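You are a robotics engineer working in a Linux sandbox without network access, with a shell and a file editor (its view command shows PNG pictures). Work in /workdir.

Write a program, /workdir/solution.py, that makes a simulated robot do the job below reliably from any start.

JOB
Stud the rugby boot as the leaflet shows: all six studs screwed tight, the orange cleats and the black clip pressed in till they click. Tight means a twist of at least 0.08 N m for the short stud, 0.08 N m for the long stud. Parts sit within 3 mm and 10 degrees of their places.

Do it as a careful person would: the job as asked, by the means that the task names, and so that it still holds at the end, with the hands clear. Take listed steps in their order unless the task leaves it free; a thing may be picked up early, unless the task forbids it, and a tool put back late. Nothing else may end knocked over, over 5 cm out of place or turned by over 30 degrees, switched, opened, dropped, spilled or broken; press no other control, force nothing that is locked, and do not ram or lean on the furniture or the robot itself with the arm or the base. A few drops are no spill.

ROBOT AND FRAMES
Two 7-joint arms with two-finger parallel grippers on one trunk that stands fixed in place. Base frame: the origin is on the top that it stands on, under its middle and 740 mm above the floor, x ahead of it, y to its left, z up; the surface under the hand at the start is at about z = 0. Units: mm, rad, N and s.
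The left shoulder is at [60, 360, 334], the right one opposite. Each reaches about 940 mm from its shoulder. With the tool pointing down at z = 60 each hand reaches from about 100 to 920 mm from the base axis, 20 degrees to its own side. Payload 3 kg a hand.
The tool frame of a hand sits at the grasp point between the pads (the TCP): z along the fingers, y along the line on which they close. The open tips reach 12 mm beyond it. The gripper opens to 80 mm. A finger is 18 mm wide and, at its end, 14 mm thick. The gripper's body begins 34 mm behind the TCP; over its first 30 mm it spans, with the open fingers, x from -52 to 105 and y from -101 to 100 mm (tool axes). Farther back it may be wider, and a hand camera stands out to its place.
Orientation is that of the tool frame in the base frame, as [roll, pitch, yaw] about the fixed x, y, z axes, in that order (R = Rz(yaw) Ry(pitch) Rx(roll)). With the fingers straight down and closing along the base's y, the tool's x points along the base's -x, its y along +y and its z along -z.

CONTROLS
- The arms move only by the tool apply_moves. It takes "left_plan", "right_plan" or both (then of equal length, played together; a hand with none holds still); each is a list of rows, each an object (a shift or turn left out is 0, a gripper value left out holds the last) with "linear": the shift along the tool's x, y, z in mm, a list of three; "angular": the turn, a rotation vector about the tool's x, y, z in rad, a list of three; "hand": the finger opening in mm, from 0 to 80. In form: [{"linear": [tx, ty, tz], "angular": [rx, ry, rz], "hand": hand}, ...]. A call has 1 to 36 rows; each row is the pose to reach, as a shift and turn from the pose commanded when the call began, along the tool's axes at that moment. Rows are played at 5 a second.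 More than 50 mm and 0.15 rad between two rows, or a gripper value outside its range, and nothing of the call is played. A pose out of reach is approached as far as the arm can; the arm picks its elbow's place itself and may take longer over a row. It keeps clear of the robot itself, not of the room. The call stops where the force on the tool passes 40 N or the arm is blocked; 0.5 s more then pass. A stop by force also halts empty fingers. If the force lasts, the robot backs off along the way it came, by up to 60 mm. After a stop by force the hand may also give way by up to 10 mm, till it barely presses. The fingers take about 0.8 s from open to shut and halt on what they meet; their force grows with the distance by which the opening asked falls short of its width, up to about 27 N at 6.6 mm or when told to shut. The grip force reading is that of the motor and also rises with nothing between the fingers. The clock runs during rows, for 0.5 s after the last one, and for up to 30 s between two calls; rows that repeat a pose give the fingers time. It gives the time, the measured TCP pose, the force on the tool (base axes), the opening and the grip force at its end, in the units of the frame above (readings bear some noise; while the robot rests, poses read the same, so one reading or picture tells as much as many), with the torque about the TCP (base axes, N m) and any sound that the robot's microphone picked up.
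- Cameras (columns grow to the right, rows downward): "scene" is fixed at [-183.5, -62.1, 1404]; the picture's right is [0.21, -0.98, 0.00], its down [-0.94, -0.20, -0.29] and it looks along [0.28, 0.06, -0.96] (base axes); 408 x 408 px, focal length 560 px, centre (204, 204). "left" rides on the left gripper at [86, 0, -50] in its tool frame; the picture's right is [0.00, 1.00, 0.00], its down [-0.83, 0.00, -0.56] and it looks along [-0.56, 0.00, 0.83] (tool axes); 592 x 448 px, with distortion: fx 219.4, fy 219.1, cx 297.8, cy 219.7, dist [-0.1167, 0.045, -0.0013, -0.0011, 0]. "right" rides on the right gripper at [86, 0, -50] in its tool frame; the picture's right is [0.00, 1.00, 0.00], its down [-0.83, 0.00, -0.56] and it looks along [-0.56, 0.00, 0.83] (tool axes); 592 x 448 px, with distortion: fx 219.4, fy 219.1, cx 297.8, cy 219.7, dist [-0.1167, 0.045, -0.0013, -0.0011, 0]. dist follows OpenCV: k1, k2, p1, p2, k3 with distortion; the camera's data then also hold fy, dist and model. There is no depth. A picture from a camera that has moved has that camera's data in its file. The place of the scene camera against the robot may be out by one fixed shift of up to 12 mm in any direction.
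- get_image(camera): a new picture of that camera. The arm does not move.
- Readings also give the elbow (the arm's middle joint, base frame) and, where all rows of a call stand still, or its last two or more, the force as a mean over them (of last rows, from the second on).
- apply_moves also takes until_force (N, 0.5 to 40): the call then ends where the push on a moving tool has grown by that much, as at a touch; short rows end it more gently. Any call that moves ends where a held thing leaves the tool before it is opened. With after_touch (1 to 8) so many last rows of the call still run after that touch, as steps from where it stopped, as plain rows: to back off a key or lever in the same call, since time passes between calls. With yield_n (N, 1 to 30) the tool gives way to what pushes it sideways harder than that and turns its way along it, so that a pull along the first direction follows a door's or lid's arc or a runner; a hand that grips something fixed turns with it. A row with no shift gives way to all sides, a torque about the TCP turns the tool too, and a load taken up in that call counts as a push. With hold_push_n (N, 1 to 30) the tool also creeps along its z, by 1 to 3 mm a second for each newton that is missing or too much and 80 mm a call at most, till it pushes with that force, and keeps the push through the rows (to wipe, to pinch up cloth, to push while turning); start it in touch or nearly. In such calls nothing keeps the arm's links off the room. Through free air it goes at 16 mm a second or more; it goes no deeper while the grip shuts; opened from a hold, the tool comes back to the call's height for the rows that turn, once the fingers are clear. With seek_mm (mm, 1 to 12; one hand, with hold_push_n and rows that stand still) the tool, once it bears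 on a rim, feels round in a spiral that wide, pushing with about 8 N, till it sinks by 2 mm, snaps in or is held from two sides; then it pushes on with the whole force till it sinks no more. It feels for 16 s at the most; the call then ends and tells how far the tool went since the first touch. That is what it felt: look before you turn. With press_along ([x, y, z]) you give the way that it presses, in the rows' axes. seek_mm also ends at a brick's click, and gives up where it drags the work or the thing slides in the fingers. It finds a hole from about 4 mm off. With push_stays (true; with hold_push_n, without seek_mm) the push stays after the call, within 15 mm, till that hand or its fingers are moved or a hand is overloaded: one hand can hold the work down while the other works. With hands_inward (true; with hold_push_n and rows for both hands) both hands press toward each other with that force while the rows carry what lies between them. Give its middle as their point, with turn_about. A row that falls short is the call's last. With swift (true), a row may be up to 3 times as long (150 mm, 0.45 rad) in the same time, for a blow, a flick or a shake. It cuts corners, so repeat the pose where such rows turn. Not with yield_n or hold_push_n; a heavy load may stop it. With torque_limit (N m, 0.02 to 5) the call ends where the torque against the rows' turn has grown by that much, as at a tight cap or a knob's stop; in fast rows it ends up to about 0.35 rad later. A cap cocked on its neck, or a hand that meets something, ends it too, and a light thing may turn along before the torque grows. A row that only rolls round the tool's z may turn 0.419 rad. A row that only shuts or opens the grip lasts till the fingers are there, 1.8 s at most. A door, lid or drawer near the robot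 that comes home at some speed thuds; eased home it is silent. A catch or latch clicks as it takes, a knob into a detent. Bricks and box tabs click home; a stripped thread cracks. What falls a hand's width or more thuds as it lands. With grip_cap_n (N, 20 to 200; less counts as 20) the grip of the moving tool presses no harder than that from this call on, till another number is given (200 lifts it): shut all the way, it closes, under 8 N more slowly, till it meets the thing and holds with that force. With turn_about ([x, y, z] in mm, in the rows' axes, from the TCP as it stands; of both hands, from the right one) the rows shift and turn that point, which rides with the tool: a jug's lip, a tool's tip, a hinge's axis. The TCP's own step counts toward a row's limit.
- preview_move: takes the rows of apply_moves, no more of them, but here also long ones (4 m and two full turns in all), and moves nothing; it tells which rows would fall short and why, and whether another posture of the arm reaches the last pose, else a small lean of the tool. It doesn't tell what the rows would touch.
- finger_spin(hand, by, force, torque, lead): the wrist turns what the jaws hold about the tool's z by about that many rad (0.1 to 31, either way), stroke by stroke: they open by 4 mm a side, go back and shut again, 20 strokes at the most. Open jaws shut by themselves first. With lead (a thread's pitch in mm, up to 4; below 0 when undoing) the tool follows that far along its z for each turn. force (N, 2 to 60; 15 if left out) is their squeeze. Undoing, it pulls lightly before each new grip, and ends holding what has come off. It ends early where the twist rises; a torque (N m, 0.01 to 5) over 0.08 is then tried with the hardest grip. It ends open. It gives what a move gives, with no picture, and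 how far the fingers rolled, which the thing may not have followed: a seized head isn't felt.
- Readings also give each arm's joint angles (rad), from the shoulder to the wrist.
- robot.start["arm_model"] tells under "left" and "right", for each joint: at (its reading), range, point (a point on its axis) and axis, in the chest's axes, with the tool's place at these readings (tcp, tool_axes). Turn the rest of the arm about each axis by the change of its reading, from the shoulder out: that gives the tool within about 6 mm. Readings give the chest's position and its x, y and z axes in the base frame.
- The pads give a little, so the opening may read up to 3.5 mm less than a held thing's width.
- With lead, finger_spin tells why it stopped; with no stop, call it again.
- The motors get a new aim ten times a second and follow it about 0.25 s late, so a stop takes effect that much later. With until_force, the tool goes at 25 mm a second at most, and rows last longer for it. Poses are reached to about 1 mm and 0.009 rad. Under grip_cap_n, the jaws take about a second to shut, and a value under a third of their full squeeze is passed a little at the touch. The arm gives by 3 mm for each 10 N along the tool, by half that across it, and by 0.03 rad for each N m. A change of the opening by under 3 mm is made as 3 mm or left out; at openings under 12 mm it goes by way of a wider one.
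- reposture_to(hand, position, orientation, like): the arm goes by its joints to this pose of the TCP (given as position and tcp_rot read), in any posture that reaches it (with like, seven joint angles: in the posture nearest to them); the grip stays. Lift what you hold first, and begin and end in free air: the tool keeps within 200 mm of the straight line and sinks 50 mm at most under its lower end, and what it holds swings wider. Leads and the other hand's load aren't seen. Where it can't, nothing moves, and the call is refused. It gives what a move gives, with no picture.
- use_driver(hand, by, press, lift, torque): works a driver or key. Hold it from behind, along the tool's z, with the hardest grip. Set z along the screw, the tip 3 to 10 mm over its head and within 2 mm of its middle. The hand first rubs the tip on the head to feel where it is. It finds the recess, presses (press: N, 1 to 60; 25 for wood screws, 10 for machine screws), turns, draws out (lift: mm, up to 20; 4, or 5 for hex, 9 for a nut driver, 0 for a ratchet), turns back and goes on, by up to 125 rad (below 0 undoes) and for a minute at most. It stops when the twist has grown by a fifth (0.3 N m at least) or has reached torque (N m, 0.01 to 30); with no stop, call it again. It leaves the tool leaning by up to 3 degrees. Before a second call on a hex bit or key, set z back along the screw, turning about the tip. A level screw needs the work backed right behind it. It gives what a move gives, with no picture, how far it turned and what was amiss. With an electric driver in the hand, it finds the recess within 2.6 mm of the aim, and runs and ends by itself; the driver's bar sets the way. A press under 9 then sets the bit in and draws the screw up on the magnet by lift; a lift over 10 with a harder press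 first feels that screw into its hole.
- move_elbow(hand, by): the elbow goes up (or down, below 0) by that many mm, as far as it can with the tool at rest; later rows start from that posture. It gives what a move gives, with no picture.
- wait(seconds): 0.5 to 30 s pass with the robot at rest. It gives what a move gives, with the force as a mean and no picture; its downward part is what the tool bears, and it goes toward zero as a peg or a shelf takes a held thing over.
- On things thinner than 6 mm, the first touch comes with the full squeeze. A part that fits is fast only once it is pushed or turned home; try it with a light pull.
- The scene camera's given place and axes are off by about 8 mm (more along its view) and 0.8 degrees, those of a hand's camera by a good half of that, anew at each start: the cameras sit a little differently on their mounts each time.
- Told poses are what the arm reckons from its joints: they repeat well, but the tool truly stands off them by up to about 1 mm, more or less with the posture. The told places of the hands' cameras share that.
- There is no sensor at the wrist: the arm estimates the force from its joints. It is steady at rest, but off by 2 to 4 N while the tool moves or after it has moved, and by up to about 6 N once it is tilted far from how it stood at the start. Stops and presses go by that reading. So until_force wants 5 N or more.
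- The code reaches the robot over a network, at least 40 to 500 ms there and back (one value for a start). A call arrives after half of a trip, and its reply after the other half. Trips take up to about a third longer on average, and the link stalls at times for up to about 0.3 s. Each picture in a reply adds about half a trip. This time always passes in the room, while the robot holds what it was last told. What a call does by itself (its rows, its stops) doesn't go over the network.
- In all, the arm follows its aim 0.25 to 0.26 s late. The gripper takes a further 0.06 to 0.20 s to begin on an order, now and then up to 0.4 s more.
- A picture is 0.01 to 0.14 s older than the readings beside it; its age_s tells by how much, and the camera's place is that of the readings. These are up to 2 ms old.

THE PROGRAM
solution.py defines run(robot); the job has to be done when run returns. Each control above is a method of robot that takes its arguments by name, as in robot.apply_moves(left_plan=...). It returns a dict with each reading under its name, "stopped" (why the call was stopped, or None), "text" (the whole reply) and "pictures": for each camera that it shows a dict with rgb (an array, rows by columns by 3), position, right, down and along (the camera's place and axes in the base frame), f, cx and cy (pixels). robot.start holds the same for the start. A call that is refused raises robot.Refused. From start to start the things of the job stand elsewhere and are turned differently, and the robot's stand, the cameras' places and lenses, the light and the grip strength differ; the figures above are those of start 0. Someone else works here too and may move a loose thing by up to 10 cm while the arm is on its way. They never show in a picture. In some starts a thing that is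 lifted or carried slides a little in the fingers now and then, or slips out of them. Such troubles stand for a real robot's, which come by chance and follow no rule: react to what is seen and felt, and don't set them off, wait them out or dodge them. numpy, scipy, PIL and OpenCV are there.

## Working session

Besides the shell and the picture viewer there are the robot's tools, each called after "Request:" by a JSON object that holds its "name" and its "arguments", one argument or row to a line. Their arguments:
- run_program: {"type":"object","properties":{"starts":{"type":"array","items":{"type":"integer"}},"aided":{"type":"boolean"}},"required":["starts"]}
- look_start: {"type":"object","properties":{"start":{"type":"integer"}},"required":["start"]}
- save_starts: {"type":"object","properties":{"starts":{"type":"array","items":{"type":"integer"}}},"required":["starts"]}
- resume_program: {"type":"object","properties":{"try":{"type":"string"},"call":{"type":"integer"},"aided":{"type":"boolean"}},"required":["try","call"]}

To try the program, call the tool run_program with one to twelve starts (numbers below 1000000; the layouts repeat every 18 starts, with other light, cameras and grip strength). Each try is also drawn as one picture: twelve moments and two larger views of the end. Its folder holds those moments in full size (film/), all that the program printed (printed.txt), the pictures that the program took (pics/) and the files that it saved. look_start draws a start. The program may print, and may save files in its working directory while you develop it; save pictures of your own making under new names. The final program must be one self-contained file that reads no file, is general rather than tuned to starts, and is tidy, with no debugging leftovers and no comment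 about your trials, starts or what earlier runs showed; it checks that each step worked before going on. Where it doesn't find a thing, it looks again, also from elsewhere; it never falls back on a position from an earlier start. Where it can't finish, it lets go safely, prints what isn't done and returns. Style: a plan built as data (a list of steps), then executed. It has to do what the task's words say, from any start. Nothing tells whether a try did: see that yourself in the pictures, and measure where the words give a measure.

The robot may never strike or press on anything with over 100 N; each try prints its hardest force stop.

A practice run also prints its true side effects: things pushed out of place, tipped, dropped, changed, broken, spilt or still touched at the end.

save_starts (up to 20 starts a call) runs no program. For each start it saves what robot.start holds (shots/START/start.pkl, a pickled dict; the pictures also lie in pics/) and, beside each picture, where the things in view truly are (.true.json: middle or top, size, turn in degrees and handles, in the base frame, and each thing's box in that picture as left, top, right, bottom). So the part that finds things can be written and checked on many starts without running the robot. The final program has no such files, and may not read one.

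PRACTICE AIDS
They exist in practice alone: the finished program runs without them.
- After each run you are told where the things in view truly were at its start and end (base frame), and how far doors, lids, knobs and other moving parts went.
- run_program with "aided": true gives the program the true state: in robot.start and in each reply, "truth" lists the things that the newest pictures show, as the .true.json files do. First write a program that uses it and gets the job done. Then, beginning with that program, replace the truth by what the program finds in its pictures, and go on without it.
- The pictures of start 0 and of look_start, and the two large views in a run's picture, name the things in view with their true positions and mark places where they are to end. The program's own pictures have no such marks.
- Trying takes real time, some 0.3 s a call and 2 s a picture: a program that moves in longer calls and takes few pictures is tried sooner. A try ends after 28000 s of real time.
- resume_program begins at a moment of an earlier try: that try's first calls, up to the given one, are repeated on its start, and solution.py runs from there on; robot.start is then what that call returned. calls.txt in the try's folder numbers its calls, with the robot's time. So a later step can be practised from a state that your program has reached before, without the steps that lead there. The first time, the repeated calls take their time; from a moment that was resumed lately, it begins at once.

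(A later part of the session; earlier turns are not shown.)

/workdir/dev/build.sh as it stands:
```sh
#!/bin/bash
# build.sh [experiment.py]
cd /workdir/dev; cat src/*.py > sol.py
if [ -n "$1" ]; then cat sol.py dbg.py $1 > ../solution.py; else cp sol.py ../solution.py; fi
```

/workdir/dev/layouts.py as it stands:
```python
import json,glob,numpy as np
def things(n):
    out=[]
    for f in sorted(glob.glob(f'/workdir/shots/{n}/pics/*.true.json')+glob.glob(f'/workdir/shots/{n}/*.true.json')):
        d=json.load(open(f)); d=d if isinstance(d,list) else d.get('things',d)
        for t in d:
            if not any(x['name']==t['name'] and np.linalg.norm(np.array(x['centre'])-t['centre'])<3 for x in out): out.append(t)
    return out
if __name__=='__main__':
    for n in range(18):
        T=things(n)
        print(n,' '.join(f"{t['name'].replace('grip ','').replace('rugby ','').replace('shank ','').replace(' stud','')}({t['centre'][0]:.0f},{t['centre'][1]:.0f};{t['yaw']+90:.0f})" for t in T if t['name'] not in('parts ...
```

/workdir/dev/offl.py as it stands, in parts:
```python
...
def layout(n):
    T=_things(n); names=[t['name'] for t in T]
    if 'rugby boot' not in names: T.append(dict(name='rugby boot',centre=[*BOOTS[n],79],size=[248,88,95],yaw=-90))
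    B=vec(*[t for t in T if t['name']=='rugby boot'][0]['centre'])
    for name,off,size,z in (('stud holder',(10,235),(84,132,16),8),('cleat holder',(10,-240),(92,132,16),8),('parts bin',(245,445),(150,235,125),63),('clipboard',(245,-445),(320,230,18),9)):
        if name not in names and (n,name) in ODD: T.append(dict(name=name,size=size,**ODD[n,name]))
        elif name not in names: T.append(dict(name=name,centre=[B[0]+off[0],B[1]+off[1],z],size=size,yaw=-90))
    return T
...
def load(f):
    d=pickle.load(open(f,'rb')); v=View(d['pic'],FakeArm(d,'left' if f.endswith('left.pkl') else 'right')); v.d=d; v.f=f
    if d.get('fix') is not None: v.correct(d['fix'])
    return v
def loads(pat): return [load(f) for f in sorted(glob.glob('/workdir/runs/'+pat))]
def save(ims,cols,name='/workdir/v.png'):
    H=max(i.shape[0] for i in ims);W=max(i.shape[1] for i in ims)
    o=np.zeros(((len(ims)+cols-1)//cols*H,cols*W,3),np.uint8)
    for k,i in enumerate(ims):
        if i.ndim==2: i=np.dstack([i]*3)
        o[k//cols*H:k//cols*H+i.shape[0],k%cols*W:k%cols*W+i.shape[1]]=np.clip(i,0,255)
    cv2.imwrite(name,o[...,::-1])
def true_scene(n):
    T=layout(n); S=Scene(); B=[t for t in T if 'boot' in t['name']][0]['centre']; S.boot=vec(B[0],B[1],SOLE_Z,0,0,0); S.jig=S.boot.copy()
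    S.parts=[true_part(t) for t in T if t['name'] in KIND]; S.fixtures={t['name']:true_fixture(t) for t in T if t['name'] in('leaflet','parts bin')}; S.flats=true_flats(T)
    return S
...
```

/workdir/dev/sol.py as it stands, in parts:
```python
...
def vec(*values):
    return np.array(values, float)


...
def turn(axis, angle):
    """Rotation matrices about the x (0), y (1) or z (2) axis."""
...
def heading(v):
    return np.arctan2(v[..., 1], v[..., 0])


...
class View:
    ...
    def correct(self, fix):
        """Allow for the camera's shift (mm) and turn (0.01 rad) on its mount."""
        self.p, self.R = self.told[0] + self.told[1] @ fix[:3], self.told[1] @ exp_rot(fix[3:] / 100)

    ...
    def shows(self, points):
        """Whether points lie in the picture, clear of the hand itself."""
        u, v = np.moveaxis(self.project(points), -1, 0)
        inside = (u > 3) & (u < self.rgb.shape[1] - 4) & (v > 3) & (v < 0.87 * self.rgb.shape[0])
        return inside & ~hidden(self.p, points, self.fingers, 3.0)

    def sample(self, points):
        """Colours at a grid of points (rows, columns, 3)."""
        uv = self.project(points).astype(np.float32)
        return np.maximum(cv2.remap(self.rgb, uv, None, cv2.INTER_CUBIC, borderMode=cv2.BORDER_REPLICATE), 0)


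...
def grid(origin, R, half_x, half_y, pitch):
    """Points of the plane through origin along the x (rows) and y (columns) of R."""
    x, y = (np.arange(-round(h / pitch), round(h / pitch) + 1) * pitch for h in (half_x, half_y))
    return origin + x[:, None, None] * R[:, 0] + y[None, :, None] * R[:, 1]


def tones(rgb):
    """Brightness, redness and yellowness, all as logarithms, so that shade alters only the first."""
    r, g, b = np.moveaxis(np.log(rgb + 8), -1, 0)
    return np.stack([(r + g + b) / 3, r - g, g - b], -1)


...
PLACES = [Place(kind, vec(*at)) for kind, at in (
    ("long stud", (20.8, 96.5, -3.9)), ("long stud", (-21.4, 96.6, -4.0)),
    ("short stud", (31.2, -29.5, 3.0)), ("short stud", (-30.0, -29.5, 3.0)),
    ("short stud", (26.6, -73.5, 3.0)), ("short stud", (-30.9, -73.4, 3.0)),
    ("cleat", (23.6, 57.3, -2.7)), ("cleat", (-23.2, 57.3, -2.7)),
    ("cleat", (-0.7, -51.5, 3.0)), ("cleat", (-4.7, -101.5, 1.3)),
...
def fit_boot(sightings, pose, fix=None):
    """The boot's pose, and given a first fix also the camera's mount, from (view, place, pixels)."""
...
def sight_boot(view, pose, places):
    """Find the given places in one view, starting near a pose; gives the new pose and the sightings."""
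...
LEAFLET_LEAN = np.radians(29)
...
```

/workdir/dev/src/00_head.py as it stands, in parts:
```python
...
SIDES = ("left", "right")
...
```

```bash
cd /workdir/dev; for r in 010 011 012 013; do echo == $r; cut -c1-215 ../runs/${r}_start4/printed.txt; done
```

```text
== 010
   reply 5 apply_moves stopped in row 6 (right hand): the force on the tool changed by as much as was asked; the commanded pose now lies on the row's line, as far along as the tool got ["stopped in row 6 (right hand
0 touch right p=[335.1  45.7 138.7] gap=14.7 F=[-0.5  3.2  0.5] M=[0.02 0.01 0.09] t=51.5
     truth [335.0, 45.0, 132.0] -120.0 0 [119.0, 145.0]
   up right p=[336.2  44.8 143.8] gap=14.7 F=[ 0.2 -0.2  0.4] M=[-0.11 -0.01  0.1 ] t=52.6
   reply 11 apply_moves stopped in row 5 (right hand): the force on the tool changed by as much as was asked; the commanded pose now lies on the row's line, as far along as the tool got ["stopped in row 5 (right han
1.0 touch right p=[337.2  45.5 139.4] gap=14.7 F=[ 0.  -0.3  1.6] M=[-0.34 -0.04  0.19] t=56.9
     truth [337.0, 45.0, 133.0] -120.0 1 [119.0, 146.0]
   up right p=[337.2  45.6 144.4] gap=14.7 F=[-0.2 -0.5  0.1] M=[-0.11 -0.14  0.13] t=57.9
   reply 18 apply_moves stopped in row 6 (right hand): the force on the tool changed by as much as was asked; the commanded pose now lies on the row's line, as far along as the tool got ["stopped in row 6 (right han
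-1 touch right p=[334.7  45.2 139. ] gap=14.7 F=[0.3 0.7 1.5] M=[-0.26 -0.26  0.03] t=63.2
     truth [334.0, 45.0, 133.0] -120.0 1 [119.0, 146.0]
   up right p=[335.5  45.7 144.8] gap=14.7 F=[-0.4  0.8  0.4] M=[-0.01 -0.14 -0.07] t=64.3
   reply 25 apply_moves stopped in row 6 (right hand): the force on the tool changed by as much as was asked; the commanded pose now lies on the row's line, as far along as the tool got ["stopped in row 6 (right han
-2 touch right p=[334.5  45.4 138.9] gap=14.7 F=[-1.9  0.3  2.4] M=[-0.09 -0.16  0.02] t=69.6
     truth [334.0, 45.0, 133.0] -120.0 1 [119.0, 146.0]
   up right p=[334.6  45.6 144.3] gap=14.7 F=[-0.6 -0.6 -0.2] M=[ 0.   -0.13 -0.08] t=70.7
   reply 31 apply_moves stopped in row 5 (right hand): the force on the tool changed by as much as was asked; the commanded pose now lies on the row's line, as far along as the tool got ["stopped in row 5 (right han
-3.5 touch right p=[332.5  45.1 138.5] gap=14.7 F=[-0.5 -0.6  2.1] M=[ 0.03 -0.11  0.13] t=75.0
     truth [332.0, 45.0, 132.0] -120.0 0 [119.0, 145.0]
   up right p=[332.3  45.  144.1] gap=14.7 F=[ 0.4 -0.5 -0.4] M=[-0.01 -0.17  0.08] t=76.1
     truth [332.0, 45.0, 138.0] -120.0 0 [124.0, 151.0]
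== 011
(0, -250, 75) -1.0 0 ok
blocked
no clear route for the right hand to [ 306. -175.  102.]
blocked
no clear route for the right hand to [ 306. -175.  132.]
blocked
blocked
blocked
blocked
(0, -230, 110) -1.0 0 ok
blocked
blocked
blocked
blocked
blocked
blocked
blocked
blocked
no clear route for the left hand to [304.  95. 120.]
no clear route for the left hand to [308.  89. 102.]
(-100, 220, 75) -0.6 0 ok
(0, 250, 75) -1.0 0 ok
== 012
calib [355.2  -49.12 123.24   0.21  -0.06   0.71] array([ 1.99,  4.72,  1.35, -0.18,  0.68, -0.03]) 40
boot [355.54 -49.23 123.27  -0.     0.18   0.64] 9 long st [378.0, 47.0, 183.0] y-120.0 t2 [169.0, 196.0] | rugby b [356.0, -50.0, 79.0] y-90.0 t0 [31.0, 127.0]
4 above [ 0.49  4.27 23.69] long st [334.0, 51.0, 136.0] y-120.0 t2 [123.0, 150.0] | rugby b [356.0, -50.0, 79.0] y-90.0 t0 [31.0, 127.0]
  down [ 0.39  4.37 19.79] right p=[333.9  51.6 139.1] gap=14.7 F=[-0.8  1.1  4.1] t=80.1 long st [334.0, 51.0, 133.0] y-120.0 t2 [119.0, 146.0] | rugby b [356.0, -50.0, 79.0] y-90.0 t0 [31.0, 127.0]
  turned [ 0.59  4.07 19.59] right p=[334.1  51.3 138.9] gap=14.7 F=[ 0.  -0.7  6.5] t=83.3 long st [334.0, 51.0, 132.0] y171.0 t2 [119.0, 146.0] | rugby b [355.0, -50.0, 79.0] y-90.0 t0 [31.0, 127.0]
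  lifted [-0.01  3.97 23.09] right p=[333.5  51.2 142.4] gap=14.7 F=[ 0.3 -1.1  0.9] t=85.8 long st [334.0, 51.0, 136.0] y171.0 t2 [122.0, 149.0] | rugby b [356.0, -50.0, 79.0] y-90.0 t0 [31.0, 127.0]
boot [355.63 -49.07 123.07  -0.06   0.25   0.68] 9 long st [379.0, 47.0, 183.0] y-120.0 t2 [170.0, 197.0] | rugby b [356.0, -50.0, 79.0] y-90.0 t0 [31.0, 127.0]
3 above [ 0.63  2.72 24.03] long st [334.0, 50.0, 137.0] y-120.0 t3 [123.0, 150.0] | rugby b [356.0, -50.0, 79.0] y-90.0 t0 [31.0, 127.0]
  down [ 0.23  2.92 20.13] right p=[333.8  50.3 139.2] gap=14.7 F=[ 0.2 -0.9  4.4] t=98.2 long st [334.0, 50.0, 133.0] y-120.0 t3 [119.0, 146.0] | rugby b [356.0, -50.0, 79.0] y-90.0 t0 [31.0, 127.0]
  turned [ 0.63  3.52 19.83] right p=[334.2  50.9 138.9] gap=14.7 F=[ 1.1 -1.1  5.8] t=101.4 long st [335.0, 51.0, 133.0] y172.0 t3 [119.0, 146.0] | rugby b [355.0, -50.0, 79.0] y-90.0 t0 [31.0, 127.0]
  lifted [ 0.53  2.52 23.13] right p=[334.1  49.9 142.2] gap=14.7 F=[ 0.6 -0.5  0.6] t=103.9 long st [334.0, 50.0, 136.0] y172.0 t3 [122.0, 149.0] | rugby b [356.0, -50.0, 79.0] y-90.0 t0 [31.0, 127.0]
boot [355.55 -49.23 123.18  -0.32  -0.11   0.54] 9 long st [379.0, 46.0, 184.0] y-120.0 t2 [170.0, 197.0] | rugby b [356.0, -50.0, 79.0] y-90.0 t0 [31.0, 127.0]
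2.2 above [ 0.36  1.86 22.25] long st [334.0, 49.0, 135.0] y-120.0 t2 [121.0, 148.0] | rugby b [356.0, -50.0, 79.0] y-90.0 t0 [31.0, 127.0]
  down [ 0.06  2.86 20.25] right p=[333.7  50.1 139.1] gap=14.7 F=[-1.3 -1.1  7.9] t=116.4 long st [334.0, 50.0, 133.0] y-120.0 t2 [119.0, 146.0] | rugby b [356.0, -50.0, 79.0] y-90.0 t0 [31.0, 127.0]
  turned [-0.04  3.06 20.05] right p=[333.6  50.3 138.9] gap=14.7 F=[ 0.6 -1.7  8. ] t=119.5 long st [334.0, 50.0, 133.0] y171.0 t2 [119.0, 146.0] | rugby b [355.0, -50.0, 79.0] y-90.0 t0 [31.0, 127.0]
  lifted [-0.04  2.16 22.65] right p=[333.6  49.4 141.5] gap=14.7 F=[ 0.1  0.3 -0.2] t=122.1 long st [334.0, 49.0, 135.0] y171.0 t0 [121.0, 148.0] | rugby b [354.0, -48.0, 79.0] y-90.0 t0 [31.0, 126.0]
boot [353.45 -47.41 123.2    0.21   0.31   0.66] 9 long st [379.0, 47.0, 182.0] y-120.0 t0 [168.0, 195.0] | rugby b [353.0, -48.0, 79.0] y-90.0 t0 [31.0, 126.0]
1.5 above [ 0.6   1.64 22.42] long st [332.0, 50.0, 136.0] y-120.0 t1 [122.0, 149.0] | rugby b [353.0, -48.0, 79.0] y-90.0 t0 [31.0, 126.0]
  down [ 0.6   1.24 19.52] right p=[332.   50.3 139. ] gap=14.7 F=[1.1 0.4 4.6] t=134.5 long st [332.0, 50.0, 132.0] y-120.0 t0 [119.0, 146.0] | rugby b [352.0, -47.0, 79.0] y-91.0 t1 [30.0, 127.0]
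  turned [ 0.8   1.24 19.22] right p=[332.2  50.3 138.7] gap=14.7 F=[0.6 0.5 5.9] t=137.6 long st [333.0, 50.0, 132.0] y171.0 t0 [119.0, 145.0] | rugby b [352.0, -47.0, 79.0] y-91.0 t0 [31.0, 127.0]
  lifted [ 0.5   0.74 20.82] right p=[331.9  49.8 140.3] gap=14.7 F=[ 1.3 -0.2 -4.6] t=140.1 long st [332.0, 49.0, 134.0] y171.0 t1 [120.0, 147.0] | rugby b [352.0, -47.0, 79.0] y-91.0 t1 [30.0, 129.0]
CAUGHT
== 013
boot [354.7  -49.15 123.15  -0.15   0.22   0.6 ] 11 long st [370.0, -123.0, 189.0] y-120.0 t2 [175.0, 203.0] | rugby b [356.0, -50.0, 79.0] y-90.0 t0 [31.0, 127.0]
5 above [ 0.15  5.53 22.67] right p=[ 324.4 -117.2  149. ] gap=14.7 F=[0.8 0.3 1.5] t=79.5
  down 19.5 [ 0.15  6.03 20.87] right p=[ 324.4 -116.7  147.2] gap=14.7 F=[-0.7 -0.3  6.9] t=81.4 long st [325.0, -117.0, 139.0] y-120.0 t2 [126.0, 153.0] | rugby b [355.0, -50.0, 79.0] y-90.0 t0 [31.0, 127.0]
  down 18.5 [ 0.25  6.13 20.77] right p=[ 324.5 -116.6  147.1] gap=14.7 F=[-0.3 -0.1  6.3] t=82.8 long st [325.0, -117.0, 139.0] y-120.0 t2 [125.0, 153.0] | rugby b [355.0, -50.0, 79.0] y-90.0 t1 [31.0, 127.0]
  down 17.5 [ 0.45  5.83 20.07] right p=[ 324.7 -116.9  146.4] gap=14.7 F=[-2.6  0.   9.8] t=84.3 long st [325.0, -117.0, 138.0] y-120.0 t2 [125.0, 152.0] | rugby b [355.0, -50.0, 79.0] y-89.0 t2 [31.0, 128.0]
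  turned [-0.45  5.73 18.67] right p=[ 323.8 -117.   145. ] gap=14.7 F=[ 0.1 -0.2  3.5] t=87.9 long st [324.0, -117.0, 137.0] y154.0 t2 [124.0, 151.0] | rugby b [353.0, -50.0, 80.0] y-88.0 t5 [28.0, 131.0]
  lifted 21 [-0.15  5.73 20.87] right p=[ 324.1 -117.   147.2] gap=14.7 F=[-0.2 -0.2 -0.3] t=89.7 long st [324.0, -117.0, 139.0] y154.0 t2 [126.0, 153.0] | rugby b [356.0, -50.0, 79.0] y-90.0 t0 [31.0, 127.0]
  lifted 22 [-0.15  5.73 20.87] right p=[ 324.1 -117.   147.2] gap=14.7 F=[-0.2 -0.2 -0.3] t=91.2 long st [324.0, -117.0, 140.0] y154.0 t2 [126.0, 153.0] | rugby b [356.0, -50.0, 79.0] y-90.0 t0 [31.0, 127.0]
  lifted 23 [-0.45  5.63 22.37] right p=[ 323.8 -117.1  148.7] gap=14.7 F=[-0.5 -0.1 -0.8] t=92.7 long st [324.0, -117.0, 141.0] y154.0 t2 [127.0, 155.0] | rugby b [356.0, -50.0, 79.0] y-90.0 t0 [31.0, 127.0]
boot [355.13 -49.26 123.22  -0.1    0.42   0.76] 8 long st [431.0, -78.0, 187.0] y-120.0 t2 [174.0, 201.0] | rugby b [356.0, -50.0, 79.0] y-90.0 t0 [31.0, 127.0]
5 above [ 0.14  4.52 23.88] right p=[386.7 -74.  150. ] gap=14.7 F=[-0.6  1.   0.3] t=103.5
  down 19.5 [ 0.34  4.92 21.08] right p=[386.9 -73.6 147.2] gap=14.7 F=[0.8 0.2 4.1] t=105.3 long st [387.0, -74.0, 139.0] y-120.0 t2 [126.0, 153.0] | rugby b [356.0, -50.0, 79.0] y-90.0 t0 [31.0, 127.0]
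  down 18.5 [ 0.74  5.02 20.68] right p=[387.3 -73.5 146.8] gap=14.7 F=[ 1.1 -0.6  5.5] t=106.8 long st [388.0, -74.0, 139.0] y-120.0 t2 [125.0, 153.0] | rugby b [356.0, -50.0, 79.0] y-90.0 t1 [31.0, 127.0]
  down 17.5 [ 0.84  5.52 20.28] right p=[387.4 -73.  146.4] gap=14.7 F=[ 2.1 -1.6  6.3] t=108.3 long st [388.0, -74.0, 139.0] y-120.0 t2 [125.0, 152.0] | rugby b [356.0, -50.0, 79.0] y-90.0 t2 [30.0, 128.0]
  turned [ 0.94  5.42 19.38] right p=[387.5 -73.1 145.5] gap=14.7 F=[-1.  -0.1  1.2] t=114.4 long st [388.0, -73.0, 138.0] y154.0 t2 [124.0, 152.0] | rugby b [357.0, -50.0, 79.0] y-91.0 t4 [28.0, 130.0]
  lifted 21 [ 0.74  5.32 21.18] right p=[387.3 -73.2 147.3] gap=14.7 F=[-1.6 -0.4 -0.1] t=116.3 long st [388.0, -73.0, 140.0] y154.0 t2 [126.0, 153.0] | rugby b [356.0, -50.0, 79.0] y-90.0 t0 [31.0, 127.0]
  lifted 22 [ 0.74  5.52 22.08] right p=[387.3 -73.  148.2] gap=14.7 F=[-0.9  0.1 -0.2] t=117.7 long st [388.0, -73.0, 141.0] y154.0 t2 [127.0, 154.0] | rugby b [356.0, -50.0, 79.0] y-90.0 t0 [31.0, 126.0]
  lifted 23 [ 0.64  5.42 22.98] right p=[387.2 -73.1 149.1] gap=14.7 F=[ 0.1  0.8 -1.3] t=119.2 long st [388.0, -73.0, 142.0] y154.0 t2 [128.0, 155.0] | rugby b [356.0, -50.0, 79.0] y-90.0 t0 [31.0, 126.0]
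boot [355.2  -49.1  123.14  -0.19   0.56   0.69] 9 long st [432.0, -79.0, 189.0] y-120.0 t2 [175.0, 202.0] | rugby b [356.0, -50.0, 79.0] y-90.0 t0 [31.0, 126.0]
0 above [ 0.18 -0.02 23.08] right p=[386.8 -78.4 149.1] gap=14.7 F=[2.  0.3 0.8] t=128.7
  down 19.5 [ 0.28  0.28 19.98] right p=[386.9 -78.1 146. ] gap=14.7 F=[ 1.1 -0.7  2. ] t=130.6 long st [387.0, -79.0, 138.0] y-120.0 t2 [124.0, 152.0] | rugby b [356.0, -50.0, 79.0] y-90.0 t0 [31.0, 126.0]
  down 18.5 [ 0.28  0.08 18.58] right p=[386.9 -78.3 144.6] gap=14.7 F=[ 1.  -0.3  2.2] t=132.1 long st [387.0, -79.0, 137.0] y-120.0 t2 [123.0, 150.0] | rugby b [356.0, -50.0, 79.0] y-90.0 t0 [31.0, 126.0]
  down 17.5 [ 0.18  0.38 17.58] right p=[386.8 -78.  143.6] gap=14.7 F=[1.1 0.  2. ] t=133.6 long st [387.0, -79.0, 136.0] y-120.0 t2 [122.0, 149.0] | rugby b [356.0, -50.0, 79.0] y-90.0 t0 [31.0, 126.0]
  turned [ 0.48 -0.12 18.68] right p=[387.1 -78.5 144.7] gap=14.7 F=[0.4 0.4 1.1] t=137.1 long st [387.0, -78.0, 137.0] y154.0 t2 [124.0, 151.0] | rugby b [356.0, -50.0, 79.0] y-90.0 t0 [31.0, 126.0]
  lifted 21 [ 0.58 -0.02 20.58] right p=[387.2 -78.4 146.6] gap=14.7 F=[-0.2  1.6 -0.2] t=138.9 long st [387.0, -78.0, 139.0] y154.0 t2 [125.0, 153.0] | rugby b [356.0, -50.0, 79.0] y-90.0 t0 [31.0, 126.0]
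  lifted 22 [ 0.58 -0.22 21.68] right p=[387.2 -78.6 147.7] gap=14.7 F=[0.1 1.5 0.1] t=140.5 long st [387.0, -79.0, 140.0] y154.0 t2 [126.0, 154.0] | rugby b [356.0, -50.0, 79.0] y-90.0 t0 [31.0, 126.0]
  lifted 23 [ 0.58 -0.22 23.18] right p=[387.2 -78.6 149.2] gap=14.7 F=[ 0.9  1.7 -0.4] t=142.0 long st [387.0, -78.0, 142.0] y154.0 t2 [128.0, 155.0] | rugby b [356.0, -50.0, 79.0] y-90.0 t0 [31.0, 126.0]
   reply 68 finger_spin ['fingers rolled: 15.882', 'strokes: 6']
spin [ 2.38 -1.22 19.18] right p=[389.  -79.6 145.2] gap=24.6 F=[-0.4  1.3  2.3] t=203.2 long st [388.0, -79.0, 134.0] y-19.0 t0 [121.0, 147.0] | rugby b [356.0, -50.0, 79.0] y-90.0 t0 [31.0, 126.0]
   reply 70 finger_spin ['fingers rolled: 18.5', 'strokes: 7']
spin [ 1.48 -0.32 18.88] right p=[388.1 -78.7 144.9] gap=24.6 F=[-0.3  0.8  2. ] t=271.3 long st [388.0, -79.0, 134.0] y1.0 t0 [121.0, 147.0] | rugby b [356.0, -49.0, 79.0] y-90.0 t0 [31.0, 126.0]
boot [355.46 -48.73 123.19  -0.19   0.44   0.8 ] 8 long st [388.0, -79.0, 134.0] y1.0 t0 [121.0, 147.0] | rugby b [356.0, -49.0, 79.0] y-90.0 t0 [31.0, 126.0]
```

```bash
cd /workdir/dev; ls ../runs/007_start7/*.pkl | xargs -n1 basename | tr '\n' ' '; cat > t_x.py <<'E'
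exec(open('/workdir/dev/offl.py').read())
V=loads('007_start7/*survey*.pkl')
save([v.rgb for v in V],3)
for v in V: print(v.p, v.R[:,2])
P=[]
for n in range(18):
    S=true_scene(n); P+=[np.r_[p.xy,p.xy-S.boot[:2]] for p in S.parts]
    d=pickle.load(open(f'/workdir/shots/{n}/start.pkl','rb')); lf=[t for t in layout(n) if t['name']=='leaflet'][0]
    print(n,S.boot[:2],d['left_position'],d['right_position'],vec(*lf['centre'])[:2]-S.boot[:2],lf['yaw']+90,len(S.parts))
P=np.array(P); print(P.min(0),P.max(0))
E
python t_x.py
```

```text
0003_survey_right.pkl 0005_survey_right.pkl 0007_survey_right.pkl 0009_calib_right.pkl 0011_calib_right.pkl 0013_calib_right.pkl 0015_calib_right.pkl 0018_survey_left.pkl 0020_survey_left.pkl 0022_survey_left.pkl 0024_calib_left.pkl 0026_calib_left.pkl 0028_calib_left.pkl 0031_close_left.pkl 0033_close_left.pkl 0035_close_left.pkl 0038_close_left.pkl 0041_close_right.pkl 0043_close_right.pkl 0047_close_left.pkl [ 400.3 -111.4  370.1] [ 0.14  0.   -0.99]
[ 190.  -121.5  369.8] [ 0.15  0.   -0.99]
[ 300.5 -301.5  370.7] [ 0.15  0.   -0.99]
[399.7 178.8 370.6] [ 0.15 -0.   -0.99]
[189.3 128.8 369.8] [ 0.15 -0.   -0.99]
[310.  378.9 370.5] [ 0.14  0.   -0.99]
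0 [256. -50.] [583.0, 328.0, 394.1] [455.3, -168.2, 363.6] [265.  21.] -1.0 11
1 [ 306. -100.] [497.2, 202.4, 378.8] [580.8, -324.6, 357.9] [261.  -4.] 0.0 10
2 [356. -50.] [470.7, 219.3, 409.5] [633.7, -191.2, 423.7] [267.   0.] 0.0 11
3 [356.  50.] [517.1, 273.5, 382.1] [583.3, -249.3, 362.2] [267.   0.] 0.0 11
4 [356. -50.] [559.4, 239.3, 384.0] [587.0, -278.5, 395.5] [263.  25.] -1.0 11
5 [356. 150.] [408.6, 533.3, 395.4] [539.4, 52.6, 345.5] [244. -34.] -5.0 11
6 [356.  50.] [579.2, 320.8, 374.4] [610.0, -201.8, 428.9] [267.   0.] 0.0 11
7 [356. 150.] [352.7, 540.6, 405.6] [582.0, 25.7, 405.9] [249. -26.] 0.0 11
8 [306.   0.] [473.9, 104.2, 379.1] [564.3, -392.3, 429.0] [267.   0.] 0.0 11
9 [306.   0.] [455.6, 249.0, 366.0] [571.3, -179.1, 398.5] [267.   0.] 0.0 11
10 [356. 150.] [423.9, 520.9, 373.5] [555.3, 69.3, 328.5] [267.   0.] 0.0 11
11 [356.  50.] [520.9, 268.3, 381.7] [630.8, -169.3, 401.3] [267.   0.] 0.0 11
12 [356.  50.] [574.6, 317.7, 350.7] [640.4, -271.1, 392.2] [259. -32.] 2.0 11
13 [356.  50.] [556.1, 373.5, 381.8] [577.8, -239.0, 421.1] [267.   0.] 0.0 11
14 [356. -50.] [598.4, 329.0, 428.3] [531.5, -104.9, 389.8] [267.   0.] 0.0 11
15 [256.   0.] [459.5, 154.8, 389.0] [493.3, -156.4, 350.4] [264.   6.] 0.0 11
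16 [356.  50.] [550.8, 397.2, 362.0] [565.9, -95.0, 372.9] [260.   1.] -1.0 11
17 [356.   0.] [570.1, 294.6, 392.5] [498.9, -196.8, 330.2] [248.  -7.] 2.0 11
[  50. -391. -235. -391.] [509. 462. 153. 357.]
```

View /workdir/v.png

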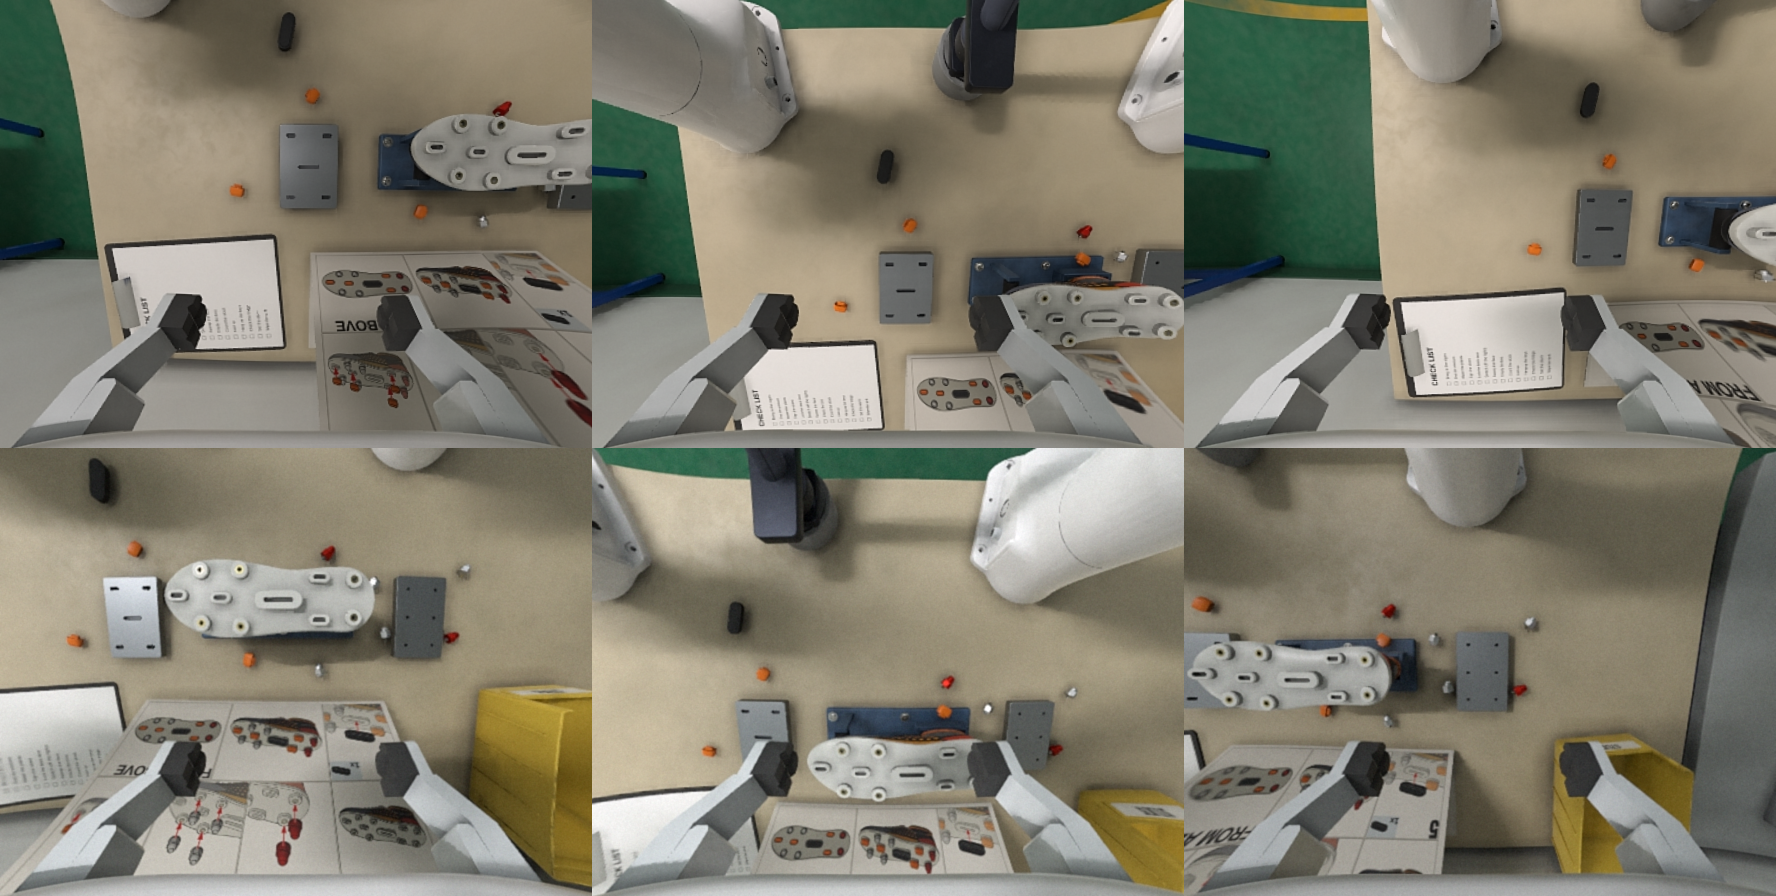

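```bash
cd /workdir/dev
cat > src/62_find.py <<'E'


# ---------------------------------------------------------------- finding things in the pictures

def locate_leaflet(views, boot):
    """Middle of the leaflet's foot edge and its axes: the leaning plane on which the views agree best."""
    def axes(x):
        return boot[:3] * vec(1, 1, 0) + vec(x[0], 0, 0), turn(2, x[1] / 100)

    def disagreement(x, pitch):
        foot, R = axes(x)
        face = R @ turn(1, LEAFLET_LEAN - np.pi / 2)
        points = grid(foot + 75 * face[:, 0], face, 65, 170, pitch)
        prints = []
        for view in views:
            shade = tones(view.sample(points))[..., 0]
            shade = ndimage.gaussian_filter(shade, 0.8) - ndimage.gaussian_filter(shade, 4)
            prints.append(np.tanh(6 * shade) * view.shows(points))
        power = np.square(prints).sum()
        return (power - np.square(np.sum(prints, 0)).sum()) / power

    guess = min(((reach, angle) for reach in range(100, 260, 6) for angle in range(-16, 17, 4)),
                key=lambda x: disagreement(x, 5.0))
    fit = minimize(disagreement, guess, (2.5,), "Nelder-Mead",
                   options={"initial_simplex": guess + np.eye(3, 2) * 2.5, "xatol": 0.2, "fatol": 1})
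    return (*axes(fit.x), -fit.fun)
E
./build.sh; cat > t_x.py <<'E'
exec(open('/workdir/dev/offl.py').read())
for n in (7,10):
    V=loads(f'007_start{n}/*survey*.pkl'); S=true_scene(n); lf=[t for t in layout(n) if t['name']=='leaflet'][0]
    print(lf['centre'],lf['yaw'])
    for W in (V,V[:3],V[3:],V[:2]):
        t=time.time(); f,R,s=locate_leaflet(W,S.boot); print(f+vec(96.5,0,0),np.degrees(heading(R[:,0])),s,time.time()-t)
E
python t_x.py
```

```text
[605.0, 124.0, 133.0] -90.0
[599.73 150.     0.  ] -0.0998978003854729 2.2693090438842773 4.677239656448364
[598.17 150.     0.  ] 0.1987822739056827 0.6112531423568726 2.4429612159729004
[600.44 150.     0.  ] -1.2490088263484183 0.94854736328125 2.0715534687042236
[576.39 150.     0.  ] 9.764622032935119 0.13832442462444305 1.6888136863708496
[623.0, 150.0, 133.0] -90.0
[623.25 150.     0.  ] -3.4203663982153585 0.6356202363967896 5.028757810592651
[629.44 150.     0.  ] -9.57630552129086 0.48693016171455383 2.7290802001953125
[613. 150.   0.] -1.1556374083186758 0.7776323556900024 2.3587727546691895
[600.9 150.    0. ] 8.201577501003523 0.07987084239721298 1.621974229812622
```

```bash
cd /workdir/dev; cat >> offl.py <<'E'
def calibrated(pat,S):
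    V=loads(pat); pose=S.boot
    for side in SIDES:
        W=[v for v in V if v.f.endswith(side+'.pkl')]; C=[v for v in W if 'calib' in v.f]
        for v in C: v.correct(np.zeros(6))
        sg=sum((sight_boot(v,pose,PLACES)[1] for v in C),[]); pose,fix,seen=fit_boot(sg,pose,np.zeros(6)); print(side,pose,fix,len(seen))
        for v in W: v.correct(fix)
    return V
E
cat > t_x.py <<'E'
exec(open('/workdir/dev/offl.py').read())
for n in (7,10):
    S=true_scene(n); A=calibrated(f'007_start{n}/*.pkl',S); V=[v for v in A if 'survey' in v.f]; lf=[t for t in layout(n) if t['name']=='leaflet'][0]
    print(lf['centre'],lf['yaw'])
    for W in (V,V[:3],V[3:],V[:2]):
        t=time.time(); f,R,s=locate_leaflet(W,S.boot); print(f+vec(96.5,0,0),np.degrees(heading(R[:,0])),s,time.time()-t)
    f,R,s=locate_leaflet(V,S.boot); face = R @ turn(1, LEAFLET_LEAN - np.pi / 2)
    pts=grid(f+75*face[:,0],face,100,230,1)[::-1,::-1]
    save([v.sample(pts)*v.shows(pts)[...,None] for v in V],3,f'/workdir/m{n//10}.png')
E
python t_x.py
```

```text
left [356.34 149.09 122.97  -0.07   0.47  -0.03] [ 3.06 -0.42  2.66  0.89  0.36  0.16] 29
right [356.54 149.2  123.61  -0.07   0.26   0.13] [ 3.2  -1.2   3.21  0.06 -0.25 -0.29] 43
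[605.0, 124.0, 133.0] -90.0
[602.54 150.     0.  ] -0.00929397500741975 2.301133871078491 5.370404243469238
[602.24 150.     0.  ] 0.23724033704635655 0.6619387269020081 2.5341708660125732
[602.56 150.     0.  ] 0.14417764356709878 0.911998450756073 2.5127198696136475
[581.32 150.     0.  ] 8.612962526789058 0.14926041662693024 1.8362820148468018
left [357.08 149.82 124.08   0.08  -0.8    0.04] [-3.06  4.99  2.26 -0.09  0.26  0.17] 31
right [357.14 150.38 123.43  -0.07   0.09  -0.05] [-1.42 -4.3   4.79 -0.2   0.7  -0.17] 43
[623.0, 150.0, 133.0] -90.0
[621.5 150.    0. ] -0.12689070798536328 2.0435104370117188 3.5655245780944824
[624.28 150.     0.  ] -5.3542213537718135 0.5446096658706665 2.080467700958252
[621.16 150.     0.  ] 0.25962150091865427 0.7808254361152649 2.5817432403564453
[602.36 150.     0.  ] 7.87900897669403 0.09839949756860733 1.6789288520812988
```

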